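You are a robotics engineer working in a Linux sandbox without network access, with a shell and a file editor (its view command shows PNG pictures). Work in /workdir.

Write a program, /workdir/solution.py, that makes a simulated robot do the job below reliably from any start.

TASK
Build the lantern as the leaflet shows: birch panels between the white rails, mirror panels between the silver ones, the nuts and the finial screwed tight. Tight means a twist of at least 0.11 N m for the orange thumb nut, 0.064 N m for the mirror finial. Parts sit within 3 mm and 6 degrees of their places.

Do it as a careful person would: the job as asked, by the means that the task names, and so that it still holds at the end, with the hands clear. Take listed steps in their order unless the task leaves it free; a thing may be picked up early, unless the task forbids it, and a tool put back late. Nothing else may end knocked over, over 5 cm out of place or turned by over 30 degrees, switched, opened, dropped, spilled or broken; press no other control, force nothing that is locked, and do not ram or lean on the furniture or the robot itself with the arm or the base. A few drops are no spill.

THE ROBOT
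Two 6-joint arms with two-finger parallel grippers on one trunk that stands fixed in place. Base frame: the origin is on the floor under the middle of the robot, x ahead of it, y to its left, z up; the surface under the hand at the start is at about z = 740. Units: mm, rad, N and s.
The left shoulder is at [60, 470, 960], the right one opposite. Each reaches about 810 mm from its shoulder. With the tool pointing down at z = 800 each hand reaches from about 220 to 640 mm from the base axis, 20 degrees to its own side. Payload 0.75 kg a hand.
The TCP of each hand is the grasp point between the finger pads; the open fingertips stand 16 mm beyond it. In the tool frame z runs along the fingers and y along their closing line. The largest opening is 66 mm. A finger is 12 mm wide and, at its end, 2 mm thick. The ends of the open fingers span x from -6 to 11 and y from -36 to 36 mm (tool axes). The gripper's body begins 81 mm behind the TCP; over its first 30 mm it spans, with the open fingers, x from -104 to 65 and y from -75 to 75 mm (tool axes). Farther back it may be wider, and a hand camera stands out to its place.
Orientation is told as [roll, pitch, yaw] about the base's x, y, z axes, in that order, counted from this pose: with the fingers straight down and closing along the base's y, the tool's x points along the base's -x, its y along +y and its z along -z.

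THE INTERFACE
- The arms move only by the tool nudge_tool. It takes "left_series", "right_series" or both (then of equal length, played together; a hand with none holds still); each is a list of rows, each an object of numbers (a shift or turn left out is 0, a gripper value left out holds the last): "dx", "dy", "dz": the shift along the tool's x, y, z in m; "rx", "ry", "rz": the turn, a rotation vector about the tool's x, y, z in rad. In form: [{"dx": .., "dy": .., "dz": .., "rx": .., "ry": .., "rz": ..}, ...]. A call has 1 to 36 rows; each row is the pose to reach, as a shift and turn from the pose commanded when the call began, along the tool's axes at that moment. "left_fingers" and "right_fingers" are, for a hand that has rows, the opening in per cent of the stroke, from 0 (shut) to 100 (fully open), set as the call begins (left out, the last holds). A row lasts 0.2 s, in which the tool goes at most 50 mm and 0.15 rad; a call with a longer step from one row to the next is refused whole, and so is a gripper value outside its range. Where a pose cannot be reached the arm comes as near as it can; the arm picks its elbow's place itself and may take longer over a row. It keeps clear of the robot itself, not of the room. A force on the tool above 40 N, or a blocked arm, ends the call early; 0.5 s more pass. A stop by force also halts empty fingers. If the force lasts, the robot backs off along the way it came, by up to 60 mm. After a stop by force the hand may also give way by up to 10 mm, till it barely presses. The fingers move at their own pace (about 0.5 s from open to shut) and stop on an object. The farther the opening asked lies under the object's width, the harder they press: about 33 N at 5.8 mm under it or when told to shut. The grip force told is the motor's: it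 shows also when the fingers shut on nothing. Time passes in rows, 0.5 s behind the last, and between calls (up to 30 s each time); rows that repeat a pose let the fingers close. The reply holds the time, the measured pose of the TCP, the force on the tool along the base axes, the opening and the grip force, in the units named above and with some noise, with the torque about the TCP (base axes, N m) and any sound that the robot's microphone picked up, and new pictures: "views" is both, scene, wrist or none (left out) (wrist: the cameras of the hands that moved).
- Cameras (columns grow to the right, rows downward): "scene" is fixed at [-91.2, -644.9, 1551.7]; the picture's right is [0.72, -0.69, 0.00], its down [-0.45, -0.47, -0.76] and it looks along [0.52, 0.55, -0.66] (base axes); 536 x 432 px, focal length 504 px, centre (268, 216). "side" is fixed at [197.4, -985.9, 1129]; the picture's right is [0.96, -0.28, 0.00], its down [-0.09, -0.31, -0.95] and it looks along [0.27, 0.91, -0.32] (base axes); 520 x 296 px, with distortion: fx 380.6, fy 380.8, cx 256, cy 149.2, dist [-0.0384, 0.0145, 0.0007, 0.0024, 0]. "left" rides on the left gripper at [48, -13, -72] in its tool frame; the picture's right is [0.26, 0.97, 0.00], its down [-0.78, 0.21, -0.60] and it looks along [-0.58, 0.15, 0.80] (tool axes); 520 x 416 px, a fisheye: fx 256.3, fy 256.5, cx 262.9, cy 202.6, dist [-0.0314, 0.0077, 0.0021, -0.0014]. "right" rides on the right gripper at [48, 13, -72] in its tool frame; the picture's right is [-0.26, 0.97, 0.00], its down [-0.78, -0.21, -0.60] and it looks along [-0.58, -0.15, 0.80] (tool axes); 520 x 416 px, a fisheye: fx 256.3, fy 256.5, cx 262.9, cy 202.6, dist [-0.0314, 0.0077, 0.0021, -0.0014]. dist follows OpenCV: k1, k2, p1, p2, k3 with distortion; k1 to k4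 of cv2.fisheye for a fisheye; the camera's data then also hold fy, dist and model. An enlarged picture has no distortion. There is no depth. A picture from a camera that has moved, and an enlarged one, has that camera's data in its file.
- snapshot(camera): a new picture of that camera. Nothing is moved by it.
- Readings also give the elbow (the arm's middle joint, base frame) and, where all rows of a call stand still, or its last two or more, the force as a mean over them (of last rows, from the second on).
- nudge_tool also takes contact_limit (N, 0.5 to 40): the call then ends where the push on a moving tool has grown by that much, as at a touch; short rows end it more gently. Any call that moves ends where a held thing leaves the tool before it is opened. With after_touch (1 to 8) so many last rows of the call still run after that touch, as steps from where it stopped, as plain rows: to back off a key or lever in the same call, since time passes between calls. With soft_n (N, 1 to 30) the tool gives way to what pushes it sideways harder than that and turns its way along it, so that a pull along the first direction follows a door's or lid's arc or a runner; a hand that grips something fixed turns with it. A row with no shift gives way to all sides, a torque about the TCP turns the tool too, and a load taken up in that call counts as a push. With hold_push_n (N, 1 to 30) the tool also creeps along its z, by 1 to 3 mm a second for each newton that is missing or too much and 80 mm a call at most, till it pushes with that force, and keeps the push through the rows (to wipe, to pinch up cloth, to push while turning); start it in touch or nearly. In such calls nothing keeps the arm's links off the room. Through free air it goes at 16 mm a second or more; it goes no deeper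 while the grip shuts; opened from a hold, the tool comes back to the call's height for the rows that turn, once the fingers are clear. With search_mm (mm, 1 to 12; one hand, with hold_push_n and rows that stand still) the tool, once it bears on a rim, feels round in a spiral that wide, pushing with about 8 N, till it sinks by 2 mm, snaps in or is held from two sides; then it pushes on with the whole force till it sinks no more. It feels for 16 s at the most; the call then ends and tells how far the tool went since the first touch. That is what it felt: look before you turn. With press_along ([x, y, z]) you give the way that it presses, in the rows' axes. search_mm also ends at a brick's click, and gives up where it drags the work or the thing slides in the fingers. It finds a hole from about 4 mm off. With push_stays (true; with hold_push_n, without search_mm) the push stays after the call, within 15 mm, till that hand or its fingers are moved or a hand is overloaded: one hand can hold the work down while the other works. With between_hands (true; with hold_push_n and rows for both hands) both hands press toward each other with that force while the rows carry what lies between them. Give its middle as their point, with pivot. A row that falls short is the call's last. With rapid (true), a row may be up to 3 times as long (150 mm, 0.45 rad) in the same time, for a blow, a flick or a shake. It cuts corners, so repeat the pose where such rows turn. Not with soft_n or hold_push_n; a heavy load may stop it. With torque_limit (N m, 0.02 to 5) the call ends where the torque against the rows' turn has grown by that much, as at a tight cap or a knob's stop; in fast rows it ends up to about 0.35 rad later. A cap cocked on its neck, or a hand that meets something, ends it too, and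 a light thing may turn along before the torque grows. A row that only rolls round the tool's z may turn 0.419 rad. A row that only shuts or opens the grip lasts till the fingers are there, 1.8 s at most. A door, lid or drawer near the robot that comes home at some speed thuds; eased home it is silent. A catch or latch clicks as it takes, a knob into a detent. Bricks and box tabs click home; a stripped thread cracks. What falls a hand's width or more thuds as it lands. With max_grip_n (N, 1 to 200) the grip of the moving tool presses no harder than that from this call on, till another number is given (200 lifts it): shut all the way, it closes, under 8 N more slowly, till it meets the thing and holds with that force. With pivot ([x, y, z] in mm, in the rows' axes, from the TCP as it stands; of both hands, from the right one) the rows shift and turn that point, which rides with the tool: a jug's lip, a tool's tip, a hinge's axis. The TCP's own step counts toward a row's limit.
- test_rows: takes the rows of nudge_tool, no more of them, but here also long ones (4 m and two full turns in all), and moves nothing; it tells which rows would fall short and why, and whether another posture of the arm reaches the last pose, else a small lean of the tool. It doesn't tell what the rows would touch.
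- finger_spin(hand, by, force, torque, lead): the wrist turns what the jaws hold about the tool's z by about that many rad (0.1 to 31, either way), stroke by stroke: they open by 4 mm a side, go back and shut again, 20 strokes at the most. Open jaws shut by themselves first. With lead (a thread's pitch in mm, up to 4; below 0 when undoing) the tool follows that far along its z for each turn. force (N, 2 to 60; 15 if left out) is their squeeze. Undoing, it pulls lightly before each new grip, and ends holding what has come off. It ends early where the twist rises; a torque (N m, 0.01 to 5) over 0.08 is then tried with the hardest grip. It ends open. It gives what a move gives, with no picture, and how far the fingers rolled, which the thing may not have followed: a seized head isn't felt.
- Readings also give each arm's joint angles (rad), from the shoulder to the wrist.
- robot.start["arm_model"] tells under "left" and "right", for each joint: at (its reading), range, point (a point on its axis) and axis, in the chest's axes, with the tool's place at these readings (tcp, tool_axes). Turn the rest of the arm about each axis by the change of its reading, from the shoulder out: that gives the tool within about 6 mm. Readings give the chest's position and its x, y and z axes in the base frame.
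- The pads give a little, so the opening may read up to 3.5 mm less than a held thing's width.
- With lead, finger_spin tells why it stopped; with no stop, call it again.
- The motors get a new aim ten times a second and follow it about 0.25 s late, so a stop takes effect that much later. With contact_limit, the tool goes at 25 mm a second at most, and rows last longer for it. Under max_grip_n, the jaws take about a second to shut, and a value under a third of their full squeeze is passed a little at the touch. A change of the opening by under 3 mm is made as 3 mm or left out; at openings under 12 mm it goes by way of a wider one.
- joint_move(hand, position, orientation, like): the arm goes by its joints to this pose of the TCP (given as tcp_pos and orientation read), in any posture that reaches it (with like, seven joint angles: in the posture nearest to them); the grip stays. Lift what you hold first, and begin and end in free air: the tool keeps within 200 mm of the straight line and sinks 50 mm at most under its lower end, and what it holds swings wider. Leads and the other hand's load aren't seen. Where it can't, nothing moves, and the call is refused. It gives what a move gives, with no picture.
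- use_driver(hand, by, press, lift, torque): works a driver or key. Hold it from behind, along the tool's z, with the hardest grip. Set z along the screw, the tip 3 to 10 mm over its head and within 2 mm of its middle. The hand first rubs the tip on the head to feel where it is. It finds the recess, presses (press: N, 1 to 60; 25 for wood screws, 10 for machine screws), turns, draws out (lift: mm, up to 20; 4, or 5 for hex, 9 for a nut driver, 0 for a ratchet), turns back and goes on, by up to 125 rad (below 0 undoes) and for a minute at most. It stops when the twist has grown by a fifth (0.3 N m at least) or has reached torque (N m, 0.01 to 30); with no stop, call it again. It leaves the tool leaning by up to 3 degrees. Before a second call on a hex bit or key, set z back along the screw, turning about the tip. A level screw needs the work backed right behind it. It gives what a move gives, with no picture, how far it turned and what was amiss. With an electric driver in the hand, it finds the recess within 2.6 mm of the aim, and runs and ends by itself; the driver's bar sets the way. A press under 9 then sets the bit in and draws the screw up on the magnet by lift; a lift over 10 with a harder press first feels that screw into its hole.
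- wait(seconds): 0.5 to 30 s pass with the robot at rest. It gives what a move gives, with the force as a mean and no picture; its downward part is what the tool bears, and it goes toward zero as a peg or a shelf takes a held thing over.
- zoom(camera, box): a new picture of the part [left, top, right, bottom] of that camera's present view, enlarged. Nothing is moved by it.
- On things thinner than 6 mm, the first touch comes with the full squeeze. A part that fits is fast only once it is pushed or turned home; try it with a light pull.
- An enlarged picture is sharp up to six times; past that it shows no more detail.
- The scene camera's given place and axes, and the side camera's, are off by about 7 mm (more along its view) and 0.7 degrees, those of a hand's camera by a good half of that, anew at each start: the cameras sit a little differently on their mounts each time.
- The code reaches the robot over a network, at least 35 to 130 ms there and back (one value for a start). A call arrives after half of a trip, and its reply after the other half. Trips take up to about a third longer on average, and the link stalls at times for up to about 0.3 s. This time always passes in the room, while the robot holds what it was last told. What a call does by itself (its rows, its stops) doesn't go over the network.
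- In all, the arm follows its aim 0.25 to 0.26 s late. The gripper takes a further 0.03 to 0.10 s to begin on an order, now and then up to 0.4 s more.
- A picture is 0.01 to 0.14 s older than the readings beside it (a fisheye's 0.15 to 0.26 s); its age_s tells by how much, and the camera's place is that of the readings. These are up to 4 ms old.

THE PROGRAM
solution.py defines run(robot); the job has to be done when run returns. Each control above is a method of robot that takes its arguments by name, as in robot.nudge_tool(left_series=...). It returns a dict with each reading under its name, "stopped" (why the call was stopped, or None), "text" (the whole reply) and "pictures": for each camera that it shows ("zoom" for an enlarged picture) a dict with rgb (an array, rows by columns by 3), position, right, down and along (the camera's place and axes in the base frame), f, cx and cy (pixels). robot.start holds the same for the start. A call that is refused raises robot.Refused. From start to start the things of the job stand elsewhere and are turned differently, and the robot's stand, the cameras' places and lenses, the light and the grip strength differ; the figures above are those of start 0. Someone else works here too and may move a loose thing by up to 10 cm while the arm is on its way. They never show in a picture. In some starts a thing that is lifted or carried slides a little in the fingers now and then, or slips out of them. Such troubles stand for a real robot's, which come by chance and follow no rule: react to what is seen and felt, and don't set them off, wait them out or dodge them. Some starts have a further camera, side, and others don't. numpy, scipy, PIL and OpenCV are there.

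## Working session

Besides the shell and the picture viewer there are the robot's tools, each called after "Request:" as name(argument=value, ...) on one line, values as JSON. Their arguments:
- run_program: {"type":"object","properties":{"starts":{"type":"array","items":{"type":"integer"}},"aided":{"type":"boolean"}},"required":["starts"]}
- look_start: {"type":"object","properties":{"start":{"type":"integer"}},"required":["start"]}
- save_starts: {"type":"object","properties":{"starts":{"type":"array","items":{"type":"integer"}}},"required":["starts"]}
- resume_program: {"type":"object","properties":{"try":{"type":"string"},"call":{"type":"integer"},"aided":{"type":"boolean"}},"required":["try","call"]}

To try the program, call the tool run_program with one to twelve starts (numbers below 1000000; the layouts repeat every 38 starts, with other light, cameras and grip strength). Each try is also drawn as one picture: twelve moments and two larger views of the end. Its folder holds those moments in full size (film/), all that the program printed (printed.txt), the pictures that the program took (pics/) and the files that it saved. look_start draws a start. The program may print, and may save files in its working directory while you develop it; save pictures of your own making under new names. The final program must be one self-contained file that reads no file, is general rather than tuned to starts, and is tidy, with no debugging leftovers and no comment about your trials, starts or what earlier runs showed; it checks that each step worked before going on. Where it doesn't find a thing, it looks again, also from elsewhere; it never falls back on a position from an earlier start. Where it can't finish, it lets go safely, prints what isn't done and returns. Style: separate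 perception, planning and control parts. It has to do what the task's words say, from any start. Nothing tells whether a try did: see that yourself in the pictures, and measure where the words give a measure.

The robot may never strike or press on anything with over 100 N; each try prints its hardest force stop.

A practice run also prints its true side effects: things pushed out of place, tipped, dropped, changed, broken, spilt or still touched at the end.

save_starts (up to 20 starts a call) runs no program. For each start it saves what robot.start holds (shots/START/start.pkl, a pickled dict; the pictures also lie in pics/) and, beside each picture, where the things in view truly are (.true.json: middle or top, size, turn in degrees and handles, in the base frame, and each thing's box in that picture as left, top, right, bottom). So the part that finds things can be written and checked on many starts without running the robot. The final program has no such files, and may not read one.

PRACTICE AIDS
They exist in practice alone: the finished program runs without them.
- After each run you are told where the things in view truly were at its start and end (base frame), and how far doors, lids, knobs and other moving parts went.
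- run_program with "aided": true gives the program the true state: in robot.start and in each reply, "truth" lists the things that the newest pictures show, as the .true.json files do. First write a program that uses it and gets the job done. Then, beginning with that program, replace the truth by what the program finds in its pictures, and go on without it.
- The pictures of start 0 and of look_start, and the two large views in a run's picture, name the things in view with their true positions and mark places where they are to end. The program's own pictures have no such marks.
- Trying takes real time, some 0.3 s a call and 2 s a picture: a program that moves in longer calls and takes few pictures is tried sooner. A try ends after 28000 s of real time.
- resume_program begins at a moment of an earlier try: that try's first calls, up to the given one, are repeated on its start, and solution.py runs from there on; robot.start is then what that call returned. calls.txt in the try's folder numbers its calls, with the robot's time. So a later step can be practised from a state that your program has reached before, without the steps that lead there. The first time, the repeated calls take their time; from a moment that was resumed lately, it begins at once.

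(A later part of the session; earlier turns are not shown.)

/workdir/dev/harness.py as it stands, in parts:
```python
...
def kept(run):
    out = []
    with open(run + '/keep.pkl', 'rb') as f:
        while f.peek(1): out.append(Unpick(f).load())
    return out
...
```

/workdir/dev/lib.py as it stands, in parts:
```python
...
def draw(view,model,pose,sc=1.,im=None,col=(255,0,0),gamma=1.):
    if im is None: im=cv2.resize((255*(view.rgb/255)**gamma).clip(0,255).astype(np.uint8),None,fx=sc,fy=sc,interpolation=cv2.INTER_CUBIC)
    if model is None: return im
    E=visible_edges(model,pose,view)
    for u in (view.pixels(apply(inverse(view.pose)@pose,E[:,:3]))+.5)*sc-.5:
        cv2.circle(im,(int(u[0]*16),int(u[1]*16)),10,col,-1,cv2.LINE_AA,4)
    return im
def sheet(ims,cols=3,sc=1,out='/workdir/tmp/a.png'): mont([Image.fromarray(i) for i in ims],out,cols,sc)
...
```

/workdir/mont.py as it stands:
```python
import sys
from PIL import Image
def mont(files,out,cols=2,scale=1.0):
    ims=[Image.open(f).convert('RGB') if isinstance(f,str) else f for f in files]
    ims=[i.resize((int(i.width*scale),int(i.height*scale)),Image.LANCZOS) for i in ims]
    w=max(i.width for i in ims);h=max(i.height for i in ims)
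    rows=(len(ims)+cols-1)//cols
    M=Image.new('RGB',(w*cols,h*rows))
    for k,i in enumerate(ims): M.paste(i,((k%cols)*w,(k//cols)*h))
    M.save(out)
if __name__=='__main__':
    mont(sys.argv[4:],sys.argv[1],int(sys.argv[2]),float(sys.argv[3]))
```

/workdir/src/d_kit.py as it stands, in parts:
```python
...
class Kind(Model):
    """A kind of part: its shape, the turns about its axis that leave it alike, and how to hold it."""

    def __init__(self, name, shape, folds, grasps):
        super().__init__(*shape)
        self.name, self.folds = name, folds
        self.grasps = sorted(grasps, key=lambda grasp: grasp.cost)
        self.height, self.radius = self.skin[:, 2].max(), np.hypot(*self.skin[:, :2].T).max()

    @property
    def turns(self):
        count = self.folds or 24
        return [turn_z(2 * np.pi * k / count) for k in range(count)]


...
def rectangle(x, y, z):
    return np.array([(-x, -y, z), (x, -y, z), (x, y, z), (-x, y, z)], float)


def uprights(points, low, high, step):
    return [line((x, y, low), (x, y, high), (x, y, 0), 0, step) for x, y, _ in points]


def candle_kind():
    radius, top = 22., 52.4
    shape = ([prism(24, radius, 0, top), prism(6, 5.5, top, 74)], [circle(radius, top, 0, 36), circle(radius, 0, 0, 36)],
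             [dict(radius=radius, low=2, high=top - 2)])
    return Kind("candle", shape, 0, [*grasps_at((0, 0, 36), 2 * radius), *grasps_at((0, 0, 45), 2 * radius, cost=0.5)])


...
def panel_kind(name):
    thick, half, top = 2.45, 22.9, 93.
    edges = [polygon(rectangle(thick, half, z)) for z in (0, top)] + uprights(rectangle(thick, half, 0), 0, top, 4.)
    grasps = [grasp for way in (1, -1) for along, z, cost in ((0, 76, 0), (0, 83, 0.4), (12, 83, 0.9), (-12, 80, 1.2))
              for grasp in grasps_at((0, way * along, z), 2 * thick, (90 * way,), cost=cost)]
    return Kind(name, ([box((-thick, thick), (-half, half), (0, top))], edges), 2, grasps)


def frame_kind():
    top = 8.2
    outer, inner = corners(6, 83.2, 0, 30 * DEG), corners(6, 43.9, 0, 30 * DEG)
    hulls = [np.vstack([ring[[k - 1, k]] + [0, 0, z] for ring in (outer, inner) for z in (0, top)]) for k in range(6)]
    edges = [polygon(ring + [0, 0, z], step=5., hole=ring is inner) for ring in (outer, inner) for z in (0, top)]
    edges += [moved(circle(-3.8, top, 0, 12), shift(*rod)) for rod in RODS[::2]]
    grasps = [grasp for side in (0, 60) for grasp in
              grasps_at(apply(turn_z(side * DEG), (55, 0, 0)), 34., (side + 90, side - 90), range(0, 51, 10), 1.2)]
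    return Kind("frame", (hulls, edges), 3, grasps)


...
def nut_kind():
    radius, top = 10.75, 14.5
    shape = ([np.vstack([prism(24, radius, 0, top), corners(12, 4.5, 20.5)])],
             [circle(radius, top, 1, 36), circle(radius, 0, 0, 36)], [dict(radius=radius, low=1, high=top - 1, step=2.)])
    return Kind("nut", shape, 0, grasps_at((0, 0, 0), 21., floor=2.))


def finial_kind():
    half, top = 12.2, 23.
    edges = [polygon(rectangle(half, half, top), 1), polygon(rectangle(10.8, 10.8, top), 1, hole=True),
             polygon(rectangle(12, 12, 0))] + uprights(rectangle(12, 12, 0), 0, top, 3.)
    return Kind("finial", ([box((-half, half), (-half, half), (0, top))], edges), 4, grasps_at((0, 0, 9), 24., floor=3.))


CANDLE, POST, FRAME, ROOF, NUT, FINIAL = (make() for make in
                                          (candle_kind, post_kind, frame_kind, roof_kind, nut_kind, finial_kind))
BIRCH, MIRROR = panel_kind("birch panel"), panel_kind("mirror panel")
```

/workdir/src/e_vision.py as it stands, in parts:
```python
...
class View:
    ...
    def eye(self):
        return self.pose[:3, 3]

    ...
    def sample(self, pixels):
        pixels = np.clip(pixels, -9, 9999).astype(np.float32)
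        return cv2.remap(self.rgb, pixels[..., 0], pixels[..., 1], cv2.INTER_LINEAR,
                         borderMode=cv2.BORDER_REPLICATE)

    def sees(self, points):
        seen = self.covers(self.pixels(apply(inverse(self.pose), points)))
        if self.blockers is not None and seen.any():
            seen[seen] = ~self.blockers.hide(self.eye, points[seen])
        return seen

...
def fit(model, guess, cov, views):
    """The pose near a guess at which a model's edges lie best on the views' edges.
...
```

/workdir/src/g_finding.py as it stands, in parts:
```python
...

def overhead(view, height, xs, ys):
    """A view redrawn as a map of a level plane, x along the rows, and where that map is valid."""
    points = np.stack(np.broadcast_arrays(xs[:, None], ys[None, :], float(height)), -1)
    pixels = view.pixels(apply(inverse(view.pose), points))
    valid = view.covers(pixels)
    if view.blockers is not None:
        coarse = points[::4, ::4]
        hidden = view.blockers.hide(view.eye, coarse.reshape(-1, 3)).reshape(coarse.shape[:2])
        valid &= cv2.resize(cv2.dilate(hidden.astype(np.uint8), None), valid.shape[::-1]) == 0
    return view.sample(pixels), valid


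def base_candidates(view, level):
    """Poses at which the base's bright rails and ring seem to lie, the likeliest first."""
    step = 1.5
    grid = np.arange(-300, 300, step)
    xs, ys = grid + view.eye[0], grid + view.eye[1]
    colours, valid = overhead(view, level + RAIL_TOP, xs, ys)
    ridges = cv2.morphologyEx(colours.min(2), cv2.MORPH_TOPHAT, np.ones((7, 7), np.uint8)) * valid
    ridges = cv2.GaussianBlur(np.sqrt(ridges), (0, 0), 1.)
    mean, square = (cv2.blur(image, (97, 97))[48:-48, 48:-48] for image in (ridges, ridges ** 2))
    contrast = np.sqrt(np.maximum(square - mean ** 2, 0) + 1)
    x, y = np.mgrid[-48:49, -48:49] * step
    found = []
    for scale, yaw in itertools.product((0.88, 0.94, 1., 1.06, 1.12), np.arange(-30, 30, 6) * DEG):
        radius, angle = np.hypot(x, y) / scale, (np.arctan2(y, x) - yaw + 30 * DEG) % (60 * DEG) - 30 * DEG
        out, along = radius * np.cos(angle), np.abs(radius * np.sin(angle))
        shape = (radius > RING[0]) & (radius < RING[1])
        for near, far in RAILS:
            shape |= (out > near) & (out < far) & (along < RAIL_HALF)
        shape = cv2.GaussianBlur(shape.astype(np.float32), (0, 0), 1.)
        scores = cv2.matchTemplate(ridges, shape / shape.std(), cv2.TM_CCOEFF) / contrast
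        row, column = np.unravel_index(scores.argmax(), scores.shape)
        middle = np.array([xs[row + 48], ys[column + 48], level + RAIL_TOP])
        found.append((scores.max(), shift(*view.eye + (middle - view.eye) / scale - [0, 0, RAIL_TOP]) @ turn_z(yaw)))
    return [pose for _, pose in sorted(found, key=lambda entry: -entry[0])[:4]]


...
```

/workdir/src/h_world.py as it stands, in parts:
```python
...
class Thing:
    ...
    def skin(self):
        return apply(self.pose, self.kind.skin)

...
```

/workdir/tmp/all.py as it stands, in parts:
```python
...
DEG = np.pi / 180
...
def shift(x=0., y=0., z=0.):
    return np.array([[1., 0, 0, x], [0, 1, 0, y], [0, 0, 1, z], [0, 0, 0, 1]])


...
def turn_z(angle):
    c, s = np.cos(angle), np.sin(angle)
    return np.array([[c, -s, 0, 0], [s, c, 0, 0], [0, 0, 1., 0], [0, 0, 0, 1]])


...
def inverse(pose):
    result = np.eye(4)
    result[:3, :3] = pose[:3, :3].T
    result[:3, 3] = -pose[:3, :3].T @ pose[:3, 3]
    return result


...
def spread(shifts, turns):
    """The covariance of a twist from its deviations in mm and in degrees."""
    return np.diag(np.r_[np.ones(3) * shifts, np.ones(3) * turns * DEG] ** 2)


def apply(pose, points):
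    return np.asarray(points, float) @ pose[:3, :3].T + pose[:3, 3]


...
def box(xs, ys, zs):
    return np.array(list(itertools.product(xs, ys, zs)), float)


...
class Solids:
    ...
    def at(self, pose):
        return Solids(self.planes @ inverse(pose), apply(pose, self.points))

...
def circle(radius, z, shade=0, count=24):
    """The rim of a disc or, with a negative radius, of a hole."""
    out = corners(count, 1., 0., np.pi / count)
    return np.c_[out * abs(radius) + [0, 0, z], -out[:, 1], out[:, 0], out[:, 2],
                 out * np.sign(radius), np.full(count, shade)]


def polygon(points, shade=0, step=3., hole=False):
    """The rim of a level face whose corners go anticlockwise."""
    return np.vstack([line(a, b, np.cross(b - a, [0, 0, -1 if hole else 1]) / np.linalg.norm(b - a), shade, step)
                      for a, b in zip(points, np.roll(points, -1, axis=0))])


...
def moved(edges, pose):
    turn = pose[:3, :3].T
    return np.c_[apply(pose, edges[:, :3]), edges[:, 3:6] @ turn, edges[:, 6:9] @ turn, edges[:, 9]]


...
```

```bash
cd /workdir; for r in 0 38; do echo $r; grep -v anchor runs/010_start$r/log.txt | cut -c13- | cut -c1-150; done;  for r in 76 114; do echo $r; grep -v anchor runs/010_start$r/log.txt | cut -c13- | cut -c1-150 | grep -v '^pressed\|^watch\|CHECK'; done
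```

```text
0
plan left 0.30 10.00
seen 0.96 113 [ 1.95 -0.08 -0.12 -0.08 -0.11  0.  ]
at grasp [ 0.56 -1.1  -0.01  0.02  0.13  0.22]
closed 14.70 33.00 [ 0.47 -1.17  0.33  0.05  0.01  0.22]
held 14.70 0.66 92 [-0.48 -0.11 -0.56  0.68  0.33 -0.01] [0.24 0.18 0.41]
watch (np.float64(2.6514643829196873), array([ 0.69,  0.19,  2.2 ,  1.8 ,  0.48, -2.15]))
meas 0.96 52 [-0.27 -0.11  0.7 ] [0.08 0.19] [0.33 0.12 0.82]
meas 0.87 69 [ 0.12 -0.78 -0.39] [ 0.05 -0.02] [0.49 1.18 0.45]
meas 0.93 120 [-0.26 -0.63 -0.31] [ 0.05 -0.13] [0.11 0.11 0.2 ]
meas 0.98 51 [-0.18  0.83  0.77] [ 0.21 -0.13] [0.33 0.12 0.82]
meas 0.91 70 [-0.3   0.02 -0.55] [0.28 0.02] [0.44 1.06 0.37]
meas 0.92 121 [-0.19  0.17 -0.64] [ 0.21 -0.05] [0.11 0.11 0.18]
CHECKPOINT  cpu 4.64 wall 166.62
peck 0 [0.77 0.18 1.3 ] [-0.87  0.69 -5.58] [ -0.45   0.36 -10.88] [2.3, -2.0, 3.4]
peck 0 [0.09 0.92 2.8 ] [-0.71  0.9  -3.67] [ -0.96   0.82 -11.29] [0.5, 0.0, 2.9]
peck 0.70 [-0.49  1.67  1.88] [-0.71  1.2  -4.09] [ -0.16   1.06 -10.94] [0.8, -0.5, 2.6]
peck 0.70 [-0.11  1.15  1.19] [ 0.82  1.04 -3.71] [  0.68   1.22 -11.13] [-0.7, 1.1, 1.7]
peck 1.40 [0.8  2.77 2.83] [ 0.35  2.75 -0.16] [ 5.25  3.42 -0.45] [2.7, -2.4, 13.4]
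pressed 0.91 54 [1.04 5.99 0.19] [-0.17 -2.14] [0.37 0.12 0.85]
pressed 0.87 69 [1.33 5.96 0.3 ] [-0.24 -2.99] [0.49 1.25 0.46]
pressed 0.87 121 [1.03 6.03 0.33] [-0.17 -3.04] [0.12 0.11 0.2 ]
peck 1.40 [0.78 1.08 0.73] [ 1.35  0.09 -3.27] [  1.17   0.32 -10.19] [2.1, -2.1, 3.1]
peck 1.40 [ 0.73 -0.42  2.82] [-0.02 -0.28 -3.4 ] [-0.2  -0.29 -9.94] [0.2, -1.0, 3.4]
peck 1.40 [-2.01 -1.3   1.26] [-1.03 -0.71 -4.  ] [-1.09 -0.55 -9.68] [1.7, -2.1, 3.0]
peck 2.20 [0.76 0.08 2.02] [-0.37  0.32 -3.4 ] [-0.57  0.44 -9.22] [-0.3, -1.4, 2.8]
peck 2.20 [ 1.85 -0.03  2.06] [ 3.81 -0.08  0.22] [ 8.19  0.25 -0.21] [2.4, -3.4, 13.0]
peck 3.20 [-0.18  2.11  1.63] [2.38 2.25 0.02] [ 6.51  3.23 -0.19] [3.6, -5.2, 12.8]
pressed 0.56 54 [ 1.02  3.34 -0.22] [ 0.42 -0.48] [0.8  0.12 0.96]
pressed 0.43 69 [-0.46  4.27 -0.04] [ 1.11 -1.38] [0.63 1.57 0.58]
pressed 0.45 124 [1.67 6.28 0.81] [-0.11 -2.27] [0.23 0.1  0.22]
peck 3.20 [ 2.8  -0.82  1.67] [ 3.62  0.32 -2.31] [ 3.53  0.22 -9.27] [1.7, -1.9, 2.9]
peck 0 [ 0.42 -1.9   2.99] [ 2.58 -1.2   0.56] [ 6.79 -0.94  0.28] [1.8, -1.6, 12.1]
meas 0.67 55 [1.07 4.   0.08] [-0.65 -2.3 ] [0.75 0.13 0.95]
meas 0.51 70 [-0.22 -1.51  0.18] [0.25 0.29] [0.4  1.03 0.29]
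meas 0.57 120 [ 1.32  4.79 -0.24] [-0.89 -2.8 ] [0.22 0.13 0.2 ]
END cpu 6.25 wall 349.17
38
plan left 1.83 20.00
seen 0.83 121 [ 0.27 -0.71 -0.27 -0.31  0.01  0.57]
at grasp [ 1.38 -0.67  2.26  0.28  0.35 -0.14]
closed 3.90 32.70 [ 1.05  0.03  2.74  0.03  0.08 -0.09]
held 3.90 0.92 89 [ 0.05 -0.22 -0.78 -0.25 -0.19 -0.18] [0.18 0.47 0.59]
watch (np.float64(2.0880959233567076), array([ 0.51,  0.52,  1.8 ,  1.38,  0.84, -2.08]))
meas 0.95 64 [-0.78 -0.27  0.13] [-0.04 -0.07] [0.11 0.73 0.97]
meas 0.80 94 [-2.23 -1.04 -0.41] [1.18 0.53] [0.44 0.31 0.17]
meas 0.81 160 [-1.29  0.02 -0.52] [ 0.47 -0.3 ] [0.08 0.2  0.16]
meas 1.00 66 [0.08 0.23 0.27] [-0.21 -0.21] [0.09 0.6  0.61]
meas 0.72 95 [-0.51 -0.43  0.15] [0.29 0.27] [0.55 0.37 0.18]
meas 0.82 161 [-0.08  0.31  0.16] [-0.08 -0.24] [0.08 0.18 0.15]
CHECKPOINT  cpu 5.00 wall 175.62
peck 0 [0.1  1.34 1.29] [-0.26  0.75 -2.08] [-0.26  0.84 -8.07] [1.1, -1.8, 3.2]
peck 0 [0.09 2.55 2.2 ] [ 0.89  2.2  -3.41] [ 0.04  2.13 -8.25] [1.0, -2.7, 2.0]
peck 0.70 [-0.22  3.07  1.49] [-0.15  1.55 -4.48] [-0.42  0.81 -7.96] [0.3, -0.9, 3.4]
peck 0.70 [-0.97  2.21  2.69] [ 0.87  2.11 -4.81] [ 0.42  1.83 -9.86] [0.4, -2.9, 5.8]
peck 1.40 [-0.55  2.28  1.36] [-0.99  1.49 -4.15] [-0.71  1.79 -9.74] [1.2, -3.7, 7.9]
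pressed 0.91 47 [-0.29  0.64 -0.01] [ 0.44 -0.79] [0.23 1.46 0.75]
pressed 0.81 79 [-0.34 -0.12 -0.27] [ 0.9  -0.08] [0.66 0.42 0.17]
pressed 0.80 127 [ 0.14  0.46 -0.22] [ 0.34 -0.72] [0.12 0.2  0.16]
peck 1.40 [1.95 0.48 0.05] [ 2.12  0.72 -2.8 ] [ 1.03  0.56 -7.78] [0.3, -1.1, 2.1]
peck 1.40 [1.89 1.81 3.2 ] [ 0.97  1.7  -3.22] [ 0.57  1.87 -8.8 ] [0.0, -0.6, 2.7]
peck 1.40 [-3.06  2.88  2.34] [-3.7   2.61  1.94] [-5.03  1.58  2.02] [-1.8, 1.1, 12.9]
peck 2.20 [-2.42  3.06  2.28] [-2.96  2.9   1.88] [-4.8   2.41  1.65] [-6.0, 4.9, 15.7]
peck 2.20 [2.09 1.48 1.17] [ 1.57  1.75 -4.21] [ 1.62  1.65 -9.78] [1.7, -4.6, 2.4]
peck 3.20 [-3.07  2.53  2.23] [-5.9   1.91  1.71] [-7.87  1.41  1.58] [1.7, -5.7, 17.9]
pressed 0.89 74 [-0.03  2.96 -0.07] [-0.23 -1.17] [0.09 0.43 0.94]
pressed 0.83 96 [-0.21  1.55  0.46] [ 0.42 -0.39] [0.48 0.31 0.17]
pressed 0.85 170 [0.59 2.63 0.12] [-0.46 -1.01] [0.07 0.16 0.13]
peck 3.20 [3.91 0.64 0.06] [ 4.42  0.42 -4.38] [ 3.41  0.74 -9.84] [0.1, 0.4, 2.4]
peck 0 [-0.95  1.7   2.27] [-1.47  0.85  1.79] [-3.06  0.21  2.1 ] [-2.6, 2.1, 13.7]
meas 0.91 67 [-1.59 -1.6  -0.1 ] [1.07 1.17] [0.1  0.49 0.97]
meas 0.79 96 [-1.3  -1.9  -0.45] [0.8  0.98] [0.67 0.45 0.25]
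meas 0.85 161 [-1.11 -1.83 -0.53] [1.  1.2] [0.08 0.18 0.13]
END cpu 6.54 wall 365.23
76
plan right 1.27 20.00
seen 0.97 86 [ 1.15 -1.54  0.35 -0.07 -0.12  0.  ]
at grasp [ 1.21 -1.26  1.2   0.29  0.11  0.23]
closed 42.60 29.20 [ 1.37 -1.08  1.27  0.2   0.17 -0.56]
held 42.60 0.83 69 [-0.24 -0.71  1.1   0.13 -0.55 -0.12] [0.18 0.17 0.19]
meas 0.88 68 [0.4  0.   0.23] [-0.06 -0.04] [0.11 0.09 0.16]
meas 0.65 52 [ 0.16 -0.3  -0.04] [0.92 0.1 ] [0.24 0.47 0.27]
meas 0.76 119 [ 0.45 -0.1  -0.02] [ 0.01 -0.3 ] [0.08 0.09 0.09]
meas 0.85 68 [-0.14  0.07  0.13] [-0.19  0.08] [0.11 0.09 0.16]
meas 0.67 51 [0.29 0.15 0.14] [ 0.23 -0.19] [0.23 0.51 0.28]
meas 0.77 118 [-0.11 -0.04 -0.14] [-0.07 -0.09] [0.08 0.09 0.09]
peck 0 [-0.98  0.27  0.44] [-1.69 -0.25 -5.45] [-1.21 -0.19 -6.32] [-3.6, -4.3, 6.2]
peck 0 [-0.92  0.12  0.95] [-0.4   0.26 -4.38] [-0.08  0.25 -6.6 ] [-1.7, -1.8, 8.3]
peck 0.70 [-0.11  1.88  1.46] [0.03 1.89 1.44] [-0.55 -0.52 -6.48] [-0.4, -1.9, 6.1]
peck 0.70 [0.56 0.21 2.02] [0.79 0.1  0.08] [ 0.8  -0.1  -0.36] [-4.4, -5.8, 10.3]
peck 1.40 [0.11 2.08 2.81] [-0.18 -0.58 -4.81] [ 0.57 -0.02 -6.26] [-0.5, 0.0, 5.8]
peck 1.40 [ 0.15 -0.83  0.89] [ 0.87  0.02 -4.54] [ 1.01 -0.17 -6.41] [-2.0, -0.6, 7.1]
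peck 1.40 [ 0.64 -2.23  2.95] [ 0.08 -0.82 -3.89] [ 0.46 -0.97 -6.42] [0.0, 1.8, 5.9]
peck 1.40 [-1.84 -0.53  1.08] [-0.6  -0.62 -2.83] [-0.37  0.01 -6.36] [1.1, 1.3, 5.5]
peck 2.20 [0.41 2.01 2.1 ] [-0.13  0.19 -3.06] [ 0.23  0.42 -6.44] [-1.0, -0.4, 5.1]
peck 2.20 [2.23 0.61 3.39] [ 1.65 -0.11  0.14] [ 2.83 -0.23  0.13] [-4.2, -3.5, 13.8]
peck 3.20 [0.26 1.56 2.05] [ 0.06  0.32 -4.04] [ 0.54  0.22 -6.17] [-1.8, -2.4, 5.9]
peck 3.20 [ 3.33 -0.44  1.81] [ 4.28 -0.62  1.75] [ 4.72 -0.69  1.54] [-6.8, -8.9, 12.7]
peck 0 [-1.41  0.21  0.96] [ 0.99  0.19 -3.59] [ 1.22 -0.   -6.53] [-0.6, 0.5, 6.2]
meas 0.87 69 [-0.37  0.43 -0.04] [-0.22 -0.01] [0.11 0.09 0.15]
meas 0.75 52 [-0.23  0.33 -0.04] [0.61 0.08] [0.22 0.46 0.25]
meas 0.78 118 [-0.37  0.32 -0.27] [ 0.01 -0.2 ] [0.08 0.09 0.09]
END cpu 6.57 wall 339.04
114
plan right 0.39 10.00
seen 0.88 68 [ 2.36  0.39  0.02 -0.07  0.03 -0.  ]
at grasp [-1.31 -1.44  0.22  0.07 -0.13  0.41]
closed 20.30 32.80 [-1.16 -1.26  0.27 -0.   -0.11 -0.03]
held 20.30 0.52 42 [-1.12 -0.78  0.59  0.04  0.73  0.19] [0.36 0.23 0.48]
meas 0.66 44 [-0.14  0.17  0.66] [0.36 0.02] [0.36 0.23 0.47]
meas 0.65 37 [ 1.   -0.34 -2.14] [-0.15 -0.43] [0.83 0.41 0.42]
meas 0.43 79 [ 0.28 -0.18  0.07] [0.35 0.24] [0.28 0.17 0.34]
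meas 0.60 45 [-0.4   0.53  0.38] [ 0.05 -0.33] [0.36 0.21 0.48]
meas 0.75 36 [ 1.1   0.01 -2.43] [-0.13 -0.65] [0.83 0.42 0.41]
meas 0.60 77 [ 0.6  -0.04 -1.78] [ 1.15 -0.71] [0.22 0.15 0.2 ]
peck 0 [-0.95  0.83 -0.97] [-0.68  0.69 -0.95] [-0.06  0.82 -1.14] [-3.6, -4.4, 17.8]
peck 0 [-0.54  0.09  1.47] [-0.36  0.57 -1.11] [ 0.42  0.72 -1.24] [-3.2, -3.8, 17.2]
peck 0.70 [0.57 0.56 3.21] [ 0.3   0.8  -1.18] [ 1.12  0.76 -1.41] [-3.0, -3.6, 17.6]
peck 0.70 [ 1.17 -0.65  1.69] [ 1.57 -0.58 -1.49] [ 1.86 -0.57 -1.51] [-1.4, -2.6, 15.2]
peck 1.40 [-0.11 -0.3   2.53] [ 1.25  0.53 -1.7 ] [ 1.64  0.59 -1.96] [-2.0, -3.3, 18.4]
peck 1.40 [1.02 0.69 0.37] [ 0.78 -0.43 -0.6 ] [ 1.37 -0.55 -0.6 ] [-3.1, -4.8, 17.6]
peck 1.40 [ 0.82 -0.85  1.99] [ 0.83 -1.03 -0.67] [ 1.15 -1.14 -0.79] [-1.0, -1.1, 15.6]
peck 1.40 [-1.24 -0.2   3.14] [-0.39  0.7  -1.27] [ 1.86 -2.03 -1.97] [-2.6, -3.2, 12.3]
peck 2.20 [0.28 4.63 2.94] [ 1.16 -1.41 -1.85] [ 2.26 -1.64 -2.13] [0.5, 0.1, 16.1]
peck 2.20 [ 4.84 -4.05  6.52] [ 5.48 -4.16  6.43] [ 6.21 -4.02  6.34] [-0.4, -1.6, 24.9]
peck 3.20 [ 1.08 -0.31  6.55] [ 1.83 -0.24  6.46] [3.02 0.09 4.76] [-2.0, -4.9, 26.7]
peck 3.20 [1.83 3.7  5.64] [  0.55  -3.63 -16.78] [  0.1   -6.32 -23.76] [0.9, 0.1, 2.4]
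peck 0 [ -2.78  -3.15 -10.02] [ -1.19  -3.47 -10.7 ] [ -0.54  -5.01 -13.05] [3.2, 1.8, 2.4]
meas 0.18 33 [ 0.41 -0.19  0.03] [0.28 0.36] [0.63 0.56 0.69]
meas 0.54 26 [ 0.16 -0.1  -0.45] [0.38 0.06] [0.92 0.68 0.65]
meas 0.34 59 [ 0.65 -0.13 -0.29] [0.49 0.06] [0.55 0.45 0.5 ]
END cpu 6.55 wall 477.81
```

```bash
cd /workdir
cat > tmp/v3.py <<'EOF'
exec(open('/workdir/dev/lib.py').read())
ims=[]
for s in (0,38,76,114):
    K=kept('/workdir/runs/010_start%d'%s); e=[k for k in K if k['tag']=='meas'][1]
    for v in e['views']:
        im=draw(v,e['kind'],e['pose'],gamma=.75); ims.append(cv2.resize(im,(470,470),interpolation=cv2.INTER_AREA))
sheet(ims,4,1)
EOF
python3 tmp/v3.py
```

```text
(no output)
```

View /workdir/tmp/a.png

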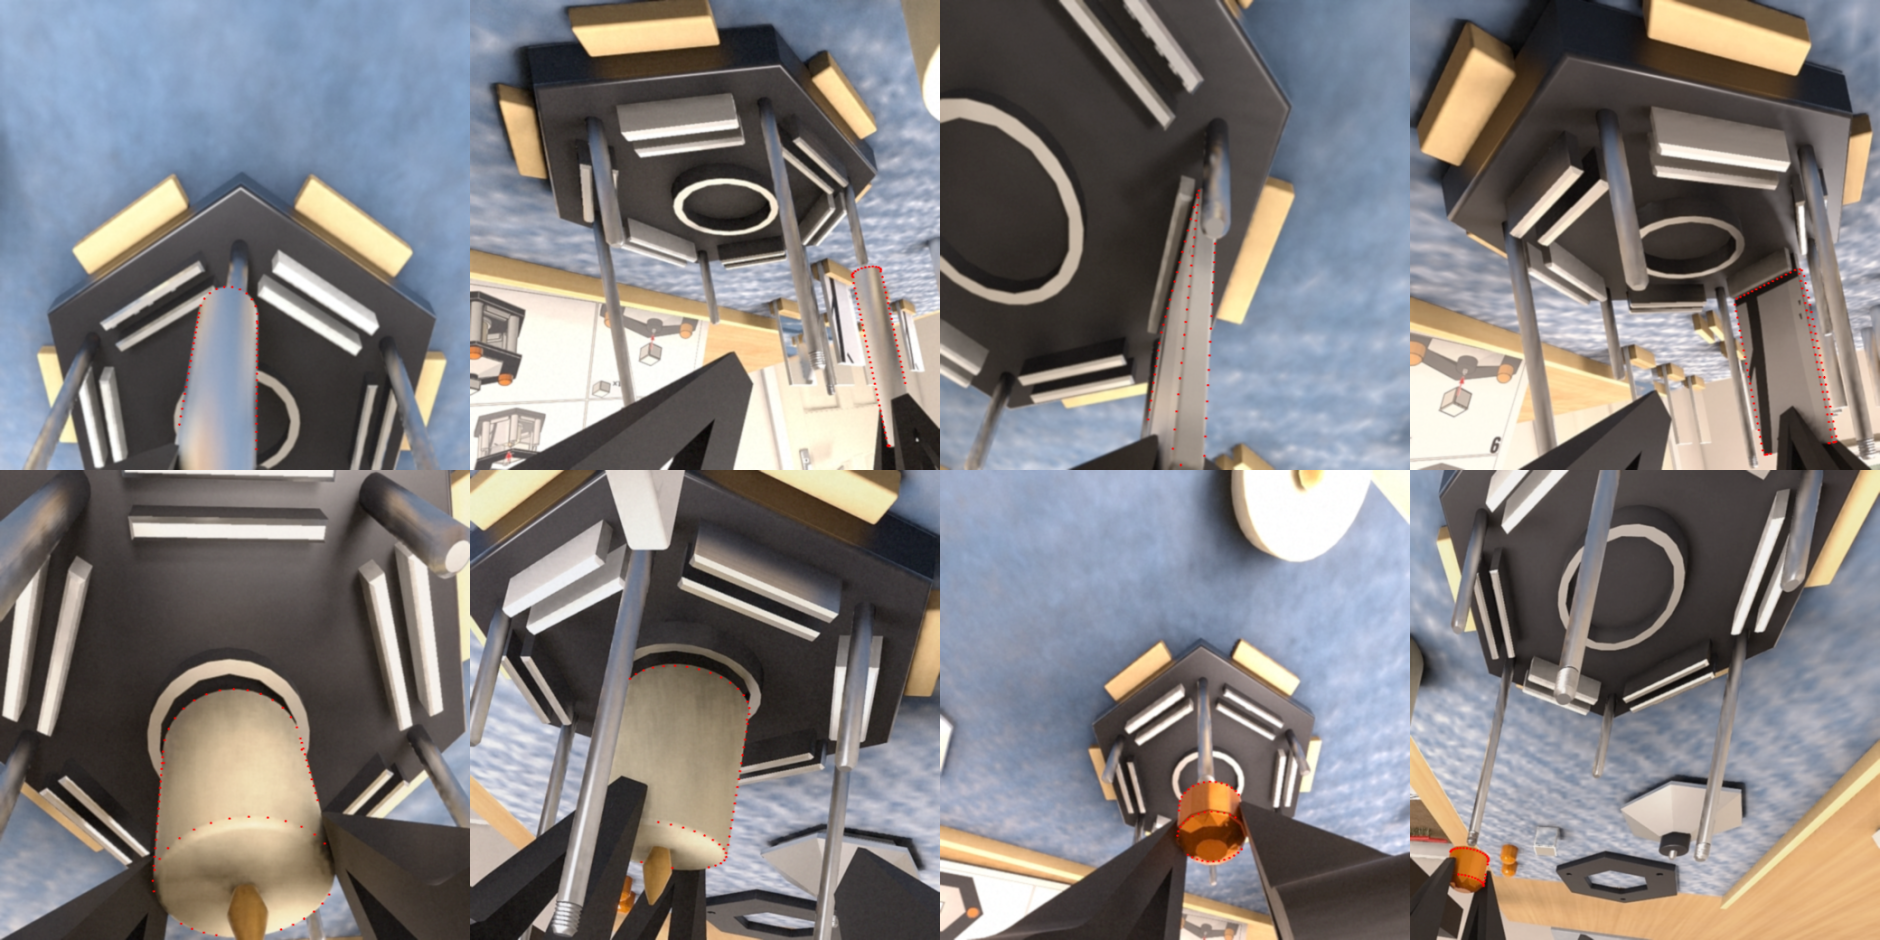

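```bash
cd /workdir; cat >> src/g_finding.py <<'EOF'


def outline_scores(views, outlines, xs, ys):
    """For each outline, a map of how well it lies on the views' edges with its origin at each spot.

    An outline is a set of edge points at about one height. The views are redrawn as maps at
    that height, so that only what truly lies there agrees in all of them.
    """
    step, height = xs[1] - xs[0], np.median(outlines[0][:, 2])
    field, cover = np.zeros((2, len(xs), len(ys)), np.float32), np.zeros((len(xs), len(ys)), np.float32)
    for view in views:
        colours, valid = overhead(view, height, xs, ys)
        along_x, along_y = (cv2.Sobel(np.sqrt(colours), cv2.CV_32F, *order) / 8 / step for order in ((0, 1), (1, 0)))
        steepness = (view.eye[2] - height) / np.sqrt((xs[:, None] - view.eye[0]) ** 2 + (ys - view.eye[1]) ** 2 + 1e4)
        weight = (valid * np.minimum(steepness, 1.5) ** 2).astype(np.float32)
        share = weight / ((along_x ** 2 + along_y ** 2).sum(2) + 0.25)
        field += [share * (along_x ** 2 - along_y ** 2).sum(2), share * 2 * (along_x * along_y).sum(2)]
        cover += weight
    field /= cover + 0.3
    for outline in outlines:
        half = int(np.abs(outline[:, :2]).max() / step) + 2
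        cells = np.rint(outline[:, :2] / step).astype(int).T + half
        doubled = 2 * np.arctan2(outline[:, 3], -outline[:, 4])
        kernels = np.zeros((2, 2 * half + 1, 2 * half + 1), np.float32)
        np.add.at(kernels, (slice(None), *cells), np.array([np.cos(doubled), np.sin(doubled)]) / len(outline))
        yield sum(cv2.filter2D(plane, -1, kernel, borderType=cv2.BORDER_CONSTANT)
                  for plane, kernel in zip(field, kernels))


def candidates(kind, views, middle, reach, count):
    """Poses near a place at which a part of a kind may stand, the likeliest first."""
    xs, ys = (np.arange(-reach - kind.radius, reach + kind.radius, 1.25) + centre for centre in middle[:2])
    yaws = np.arange(0, 2 * np.pi / kind.folds, 2.5 / kind.radius) if kind.folds else [0.]
    best, best_yaw = np.full((len(xs), len(ys)), -1., np.float32), np.zeros((len(xs), len(ys)), np.float32)
    for yaw, scores in zip(yaws, outline_scores(views, [moved(kind.outline, turn_z(yaw)) for yaw in yaws], xs, ys)):
        best_yaw[scores > best] = yaw
        best = np.maximum(best, scores)
    rows, columns = np.nonzero((best == maximum_filter(best, 17)) & (best > 0.12))
    return [(best[row, column], shift(xs[row], ys[column]) @ turn_z(best_yaw[row, column]))
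            for row, column in sorted(zip(rows, columns), key=lambda cell: -best[cell])[:count]]
EOF
python3 - <<'EOF'
p='/workdir/src/d_kit.py'; s=open(p).read()
s=s.replace("np.hypot(*self.skin[:, :2].T).max()\n","np.hypot(*self.skin[:, :2].T).max()\n        self.outline = self.lasting[self.lasting[:, 2] == self.lasting[0, 2]]\n")
s=s.replace("for z in (0, top)] + uprights(rectangle(thick","for z in (top, 0)] + uprights(rectangle(thick").replace("for ring in (outer, inner) for z in (0, top)]\n    edges +=","for ring in (outer, inner) for z in (top, 0)]\n    edges +=")
s=s.replace("circle(radius, top, 1, 36), circle(radius, 0, 0, 36)","circle(radius, top, 0, 36), circle(radius, 0, 0, 36)")
s=s.replace('''how to hold it."""
''','''how to hold it.

    Its first edges, and the others at their height, are the outline by which it is searched for.
    """
''')
open(p,'w').write(s)
EOF
cat > tmp/d1.py <<'EOF'
exec(open('/workdir/dev/lib.py').read())
for s in [int(a) for a in sys.argv[1].split(',')]:
    K=kept('/workdir/runs/007_start%d'%s); V=[e['view'] for e in K if e['tag']=='survey']; R=K[0]['root']
    T=[(t['name'].split()[-1],apply(R,t['centre'])) for t in K[0]['truth']]
    n=[p for m,p in T if m=='nut'][0]; T+=[('nut',n+R[:3,:3]@(0,-50*k,0)) for k in (1,2)]+[('finial',n+R[:3,:3]@(70,-25,0))]
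    print(s,len(V))
    for kind,c in ((CANDLE,1),(POST,6),(BIRCH,6),(FRAME,1),(ROOF,1),(NUT,3),(FINIAL,1)):
        t0=time.time(); C=candidates(kind,V,(0,0),500,c+3); t1=time.time(); out=[]
        for sc,p in C:
            vs=sorted(V,key=lambda v:np.linalg.norm(v.eye-p[:3,3])); vs=[v for v in vs if v.sees(apply(p,kind.outline[:,:3])).mean()>.7][:3]
            f=fit(kind,p,spread((1.5,1.5,.5),(.3,.3,3 if kind.folds else .01)),vs)
            m,d=min([(m,np.linalg.norm((q-p[:3,3])[:2])) for m,q in T],key=lambda e:e[1])
            out.append('%.2f/%.2f%s'%(sc,f.match,'*' if d<12 and m in kind.name else '('+m[:2]+')' if d<50 else ''))
        print('  ',kind.name,'%.1fs %.1fs'%(t1-t0,time.time()-t1),*out)
EOF
(python3 tmp/d1.py 0,5 > tmp/o1.txt 2>&1 &); python3 tmp/d1.py 3,14; sleep 2; cat tmp/o1.txt
```

```text
3 8
   candle 3.3s 0.1s 0.61/0.91* 0.38/0.35 0.36/0.52 0.34/0.47
   post 3.0s 0.3s 0.76/0.70* 0.76/0.52* 0.75/0.76* 0.70/0.84* 0.69/0.64* 0.67/0.63* 0.60/0.39(nu) 0.54/0.48(nu) 0.53/0.28(nu)
   birch panel 4.7s 0.3s 0.64/0.74* 0.63/0.85* 0.61/0.87* 0.57/0.74* 0.56/0.71* 0.54/0.40 0.52/0.86* 0.52/0.26 0.50/0.24
   frame 11.4s 0.5s 0.45/0.59* 0.35/0.48 0.31/0.47 0.28/0.45
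   roof 6.4s 0.2s 0.72/0.88* 0.41/0.34 0.38/0.36 0.31/0.20
   nut 3.2s 0.1s 0.79/0.91(nu) 0.76/0.86* 0.74/0.87(nu) 0.47/0.47(po) 0.45/0.59(po) 0.43/0.43(po)
   finial 4.1s 0.1s 0.58/0.52(fi) 0.40/0.22(nu) 0.37/0.18 0.36/0.50
14 8
   candle 2.5s 0.2s 0.70/0.95* 0.40/0.54 0.38/0.29 0.37/0.38
   post 3.0s 0.3s 0.82/0.72* 0.82/0.57* 0.79/0.71* 0.77/0.72* 0.71/0.62* 0.70/0.60* 0.53/0.23(ro) 0.41/0.18(nu) 0.41/0.32(nu)
   birch panel 5.3s 0.3s 0.63/0.64* 0.55/0.69* 0.55/0.20 0.53/0.62* 0.52/0.72* 0.51/0.15 0.50/0.70* 0.50/0.24 0.49/0.31
   frame 10.7s 0.6s 0.57/0.87* 0.35/0.47 0.30/0.45 0.18/0.28(fr)
   roof 6.1s 0.2s 0.71/0.80* 0.37/0.29 0.35/0.33 0.26/0.36
   nut 3.4s 0.1s 0.76/0.93(nu) 0.75/0.89* 0.75/0.92(nu) 0.59/0.65(po) 0.47/0.59(po) 0.47/0.50(po)
   finial 3.5s 0.1s 0.62/0.51(fi) 0.36/0.23(ro) 0.34/0.30 0.33/0.32
0 8
   candle 3.4s 0.1s 0.34/0.56 0.33/0.00* 0.33/0.35 0.27/0.39
   post 3.2s 0.3s 0.80/0.68* 0.79/0.73* 0.76/0.78* 0.69/0.71* 0.68/0.65* 0.58/0.22(nu) 0.58/0.64* 0.56/0.21(ro) 0.53/0.47(nu)
   birch panel 5.1s 0.3s 0.62/0.67* 0.58/0.65* 0.52/0.67* 0.50/0.44(pa) 0.48/0.21 0.48/0.26 0.48/0.20 0.47/0.11 0.47/0.62*
   frame 12.0s 0.9s 0.54/0.89* 0.36/0.48 0.19/0.28(fr) 0.18/0.27(fr)
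   roof 6.6s 0.2s 0.70/0.88* 0.35/0.38 0.33/0.36 0.28/0.39
   nut 3.3s 0.1s 0.76/0.82* 0.73/0.88(nu) 0.73/0.88(nu) 0.53/0.54(po) 0.48/0.61(po) 0.47/0.54(po)
   finial 3.7s 0.2s 0.60/0.58* 0.37/0.27(nu) 0.35/0.41 0.34/0.20
5 8
   candle 3.4s 0.1s 0.86/0.94* 0.33/0.31 0.32/0.58 0.29/0.41(nu)
   post 3.0s 0.3s 0.79/0.49* 0.76/0.78* 0.75/0.77* 0.73/0.82* 0.69/0.68* 0.67/0.84* 0.57/0.28(nu) 0.51/0.33(nu) 0.45/0.22(ro)
   birch panel 4.5s 0.3s 0.62/0.77* 0.57/0.71* 0.53/0.63* 0.53/0.79* 0.52/0.63* 0.50/0.85* 0.49/0.85 0.48/0.56(nu) 0.48/0.58(nu)
   frame 11.5s 0.6s 0.60/0.87* 0.34/0.48 0.20/0.24(fr) 0.20/0.34(fr)
   roof 6.3s 0.3s 0.78/0.91* 0.39/0.34 0.37/0.39 0.36/0.41
   nut 3.1s 0.2s 0.81/0.81* 0.78/0.90(nu) 0.76/0.91(nu) 0.50/0.47(po) 0.49/0.47(po) 0.43/0.57(po)
   finial 2.9s 0.1s 0.66/0.57(fi) 0.38/0.24 0.37/0.34 0.36/0.21(nu)
```

```bash
cd /workdir; python3 - <<'EOF'
p='/workdir/src/g_finding.py'; s=open(p).read()
a=s.index("def overhead("); b=s.index("def base_candidates(")
s=s[:a]+'''def overhead(view, height, xs, ys):
    """A view redrawn as a map of a level plane, x along the rows, and where that map is valid."""
    size = len(ys), len(xs)
    xs, ys = (cv2.resize(axis[None], (len(axis) // 4, 1))[0] for axis in (xs, ys))
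    points = np.stack(np.broadcast_arrays(xs[:, None], ys[None, :], float(height)), -1)
    pixels = view.pixels(apply(inverse(view.pose), points))
    seen = view.sees(points.reshape(-1, 3)).reshape(points.shape[:2])
    return view.sample(cv2.resize(pixels, size)), cv2.resize(cv2.erode(seen.astype(np.uint8), None), size) > 0


'''+s[b:s.index("def outline_scores(")]+'''def edge_maps(views, height, xs, ys):
    """The edges at a height, as the views agree on them: maps of their direction and of twice it."""
    maps, cover = np.zeros((4, len(xs), len(ys)), np.float32), 0.3
    for view in views:
        colours, valid = overhead(view, height, xs, ys)
        along_x, along_y = (cv2.Sobel(np.sqrt(colours), cv2.CV_32F, *order) / 10 for order in ((0, 1), (1, 0)))
        steepness = (view.eye[2] - height) / np.sqrt((xs[:, None] - view.eye[0]) ** 2 + (ys - view.eye[1]) ** 2 + 1e4)
        weight = (valid * np.minimum(steepness, 1.5) ** 2).astype(np.float32)
        xx, yy, xy = (np.einsum("ijk,ijk->ij", *pair) for pair in
                      ((along_x, along_x), (along_y, along_y), (along_x, along_y)))
        size = xx + yy + 0.25
        maps[:2] += np.array([along_x @ [1, 1, 1], along_y @ [1, 1, 1]]) * (weight / np.sqrt(3 * size))
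        maps[2:] += np.array([xx - yy, 2 * xy]) * (weight / size)
        cover = cover + weight
    return maps / cover


def outline_scores(maps, outline, step):
    """How well an outline lies on the maps' edges with its origin at each spot."""
    half = int(np.abs(outline[:, :2]).max() / step) + 2
    cells = np.rint(outline[:, :2] / step).astype(int).T + half
    outward, shade = np.arctan2(outline[:, 7], outline[:, 6]), outline[:, 9]
    wanted = np.array([-shade * np.cos(outward), -shade * np.sin(outward),
                       (shade == 0) * np.cos(2 * outward), (shade == 0) * np.sin(2 * outward)])
    kernels = np.zeros((4, 2 * half + 1, 2 * half + 1), np.float32)
    np.add.at(kernels, (slice(None), *cells), wanted / len(outline))
    return sum(cv2.filter2D(plane, -1, kernel, borderType=cv2.BORDER_CONSTANT)
               for plane, kernel in zip(maps, kernels) if kernel.any())


def candidates(kind, views, region, count):
    """Poses within the bounds of some points at which a part may stand, with scores, the best first."""
    step = 1.25 if kind.radius < 40 else 2.
    xs, ys = (np.arange(low - kind.radius, high + kind.radius, step)
              for low, high in zip(region.min(0)[:2], region.max(0)[:2]))
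    maps = edge_maps(views, kind.outline[0, 2], xs, ys)
    best, best_yaw = np.full(maps.shape[1:], -1., np.float32), np.zeros(maps.shape[1:], np.float32)
    for yaw in np.arange(0, 2 * np.pi / kind.folds, 2 * step / kind.radius) if kind.folds else [0.]:
        scores = outline_scores(maps, moved(kind.outline, turn_z(yaw)), step)
        best_yaw[scores > best] = yaw
        best = np.maximum(best, scores)
    cells = zip(*np.nonzero((best == maximum_filter(best, 17)) & (best > 0.2)))
    return [(best[row, column], shift(xs[row], ys[column]) @ turn_z(best_yaw[row, column]))
            for row, column in sorted(cells, key=lambda cell: -best[cell])[:count]]


def fit_standing(kind, guess, views, doubt):
    """Fits a part that stands on the mat, within about `doubt` mm of a guess."""
    turn = doubt / kind.radius / DEG if kind.folds else 0.01
    return fit(kind, guess, spread((doubt, doubt, 0.6), (0.3, 0.3, turn)), views)


def find_parts(kind, views, region, count):
    """Likely poses of parts of a kind, each with a merit between 0 and 2."""
    found = []
    for score, pose in candidates(kind, views, region, 2 * count + 3):
        rim = apply(pose, kind.outline[:, :3])
        near = sorted(views, key=lambda view: np.linalg.norm(view.eye - rim[0]))
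        near = list(itertools.islice((view for view in near if view.sees(rim).mean() > 0.7), 3))
        result = fit_standing(kind, pose, near, 1.5)
        if result.match > 0.42:
            found.append((score + result.match, result.pose))
    return found


def whiteness(panel, views):
    """The share of a panel's faces that looks white: much of a birch panel's, little of a mirror's."""
    shares = []
    for view in views:
        eye = apply(inverse(panel), view.eye)
        spots = box([2.5 * np.sign(eye[0])], np.linspace(-18, 18, 7), np.linspace(30, 85, 8))
        colours = view.colours(apply(panel, spots))
        if abs(eye[0]) > 0.12 * np.linalg.norm(eye) and len(colours) > 20:
            shares.append(((colours.min(1) > 0.8 * colours.max(1)) & (colours.min(1) > 70)).mean())
    return np.median(shares) if shares else 0.3
'''
open(p,'w').write(s)
p='/workdir/src/d_kit.py'; s=open(p).read()
s=s.replace("edges = [polygon(rectangle(thick, half, z)) for z in (top, 0)] + uprights(rectangle(thick, half, 0), 0, top, 4.)","edges = [polygon(rectangle(thick, half, top), 1), polygon(rectangle(thick, half, 0))]\n    edges += uprights(rectangle(thick, half, 0), 0, top, 4.)")
open(p,'w').write(s)
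EOF
cat > tmp/d1.py <<'EOF'
exec(open('/workdir/dev/lib.py').read())
for s in [int(a) for a in sys.argv[1].split(',')]:
    K=kept('/workdir/runs/007_start%d'%s); V=[e['view'] for e in K if e['tag']=='survey']+K[0]['views'][::4]; R=K[0]['root']
    T=[(t['name'].split()[-1] if 'panel' not in t['name'] else t['name'],apply(R,t['centre'])) for t in K[0]['truth']]
    n=[p for m,p in T if m=='nut'][0]; T+=[('nut',n+R[:3,:3]@(0,-50*k,0)) for k in (1,2)]+[('finial',n+R[:3,:3]@(70,-25,0))]
    print(s,len(V)); reg=box((-190,170),(-470,410),(0,))@R[:3,:3].T
    for kind,c in ((CANDLE,1),(POST,6),(BIRCH,6),(FRAME,1),(ROOF,1),(NUT,3),(FINIAL,1)):
        t0=time.time(); C=find_parts(kind,V,reg,c); out=[]
        for sc,p in sorted(C,key=lambda e:-e[0]):
            m,d=min([(m,np.linalg.norm((q-p[:3,3])[:2])) for m,q in T],key=lambda e:e[1])
            out.append('%.2f%s'%(sc,'*' if d<16 and m.split()[-1] in kind.name else '('+m[:2]+')' if d<50 else '')+(m[0]+'%.2f'%whiteness(p,V) if kind is BIRCH else ''))
        print('  ',kind.name,'%.1fs'%(time.time()-t0),*out)
EOF
(python3 tmp/d1.py 0,5 > tmp/o1.txt 2>&1 &); python3 tmp/d1.py 3,14; sleep 2; cat tmp/o1.txt
```

```text
3 12
   candle 1.4s 1.49* 0.79
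   post 1.5s 1.64* 1.55* 1.48* 1.43* 1.34* 1.33* 0.73(bi)
   birch panel 3.0s 1.60*b0.96 1.51*b0.86 1.46*b0.86 1.40*m0.11 1.38*m0.14 1.35*m0.18 1.08p0.00
   frame 3.2s 1.12*
   roof 1.0s 1.63*
   nut 1.7s 1.66(nu) 1.60* 1.51(nu) 0.98(po) 0.91(po) 0.88(fi) 0.81(po)
   finial 1.7s 0.79(fi)
14 12
   candle 1.5s 1.59*
   post 1.5s 1.57* 1.52* 1.48* 1.46* 1.42* 1.37*
   birch panel 3.0s 1.40*b0.91 1.38*m0.09 1.33*b0.88 1.30*m0.21 1.17*m0.12 1.10p0.00 0.93n0.00
   frame 3.9s 1.49*
   roof 1.0s 1.64*
   nut 1.6s 1.63(nu) 1.59(nu) 1.58* 1.07(po) 0.96(mi) 0.94(po) 0.80(po) 0.78(fi)
   finial 1.8s 0.74(fi)
0 12
   candle 1.3s
   post 1.5s 1.60* 1.59* 1.58* 1.43* 1.28* 1.21*
   birch panel 3.1s 1.38*b0.88 1.34*b0.92 1.33*m0.11 1.27*m0.29 1.22*b0.95 1.13*m0.13
   frame 3.1s 1.46*
   roof 1.0s 1.59*
   nut 1.6s 1.53(nu) 1.49(nu) 1.48* 1.11(po) 0.99(po) 0.90(mi) 0.84(fi) 0.81(po)
   finial 1.8s 0.84*
5 12
   candle 1.4s 1.70* 0.78
   post 1.5s 1.51* 1.50* 1.49* 1.47* 1.35* 1.31* 0.90(bi)
   birch panel 3.0s 1.44*b0.88 1.37*m0.05 1.32*b0.88 1.29*m0.05 1.22*b0.89 1.15*m0.25
   frame 4.4s 1.51*
   roof 1.0s 1.69*
   nut 1.4s 1.67(nu) 1.66(nu) 1.45* 1.01(po) 0.97(po) 0.79(fi)
   finial 1.8s 0.87(fi)
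```

```bash
cd /workdir; sed -i 's/edges = \[polygon(rectangle(half, half, top), 1), polygon(rectangle(10.8, 10.8, top), 1, hole=True),/edges = [polygon(rectangle(half, half, top)), polygon(rectangle(10.8, 10.8, top - 0.01), 1, hole=True),/' src/d_kit.py; cat > tmp/d2.py <<'EOF'
exec(open('/workdir/dev/lib.py').read())
ims=[]
for s,name,ix in ((0,'candle',(0,1,3)),(14,'birch',(4,5,6))):
    K=kept('/workdir/runs/007_start%d'%s); V=[e['view'] for e in K if e['tag']=='survey']; R=K[0]['root']
    for i in ix:
        v=V[i]; im=draw(v,None,None)
        for t in K[0]['truth']:
            if name in t['name']:
                p=apply(R,t['centre'])+[0,0,15 if s==0 else 46]; u=v.pixels(apply(inverse(v.pose),p)); cv2.circle(im,(int(u[0]),int(u[1])),5,(255,0,0),1); print(s,i,v.sees(p[None]),apply(inverse(R),v.eye))
        ims.append(im)
sheet(ims,3,1)
EOF
python3 tmp/d2.py | head -8
```

```text
0 0 [False] [ 290.11 -178.43 1035.47]
0 1 [False] [ 442.2  -184.55 1035.96]
0 3 [False] [ 272.73 -332.31 1035.89]
14 4 [ True] [ 334.47  131.85 1041.08]
14 4 [False] [ 334.47  131.85 1041.08]
14 4 [ True] [ 334.47  131.85 1041.08]
14 5 [ True] [ 460.57  157.35 1030.12]
14 5 [ True] [ 460.57  157.35 1030.12]
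```

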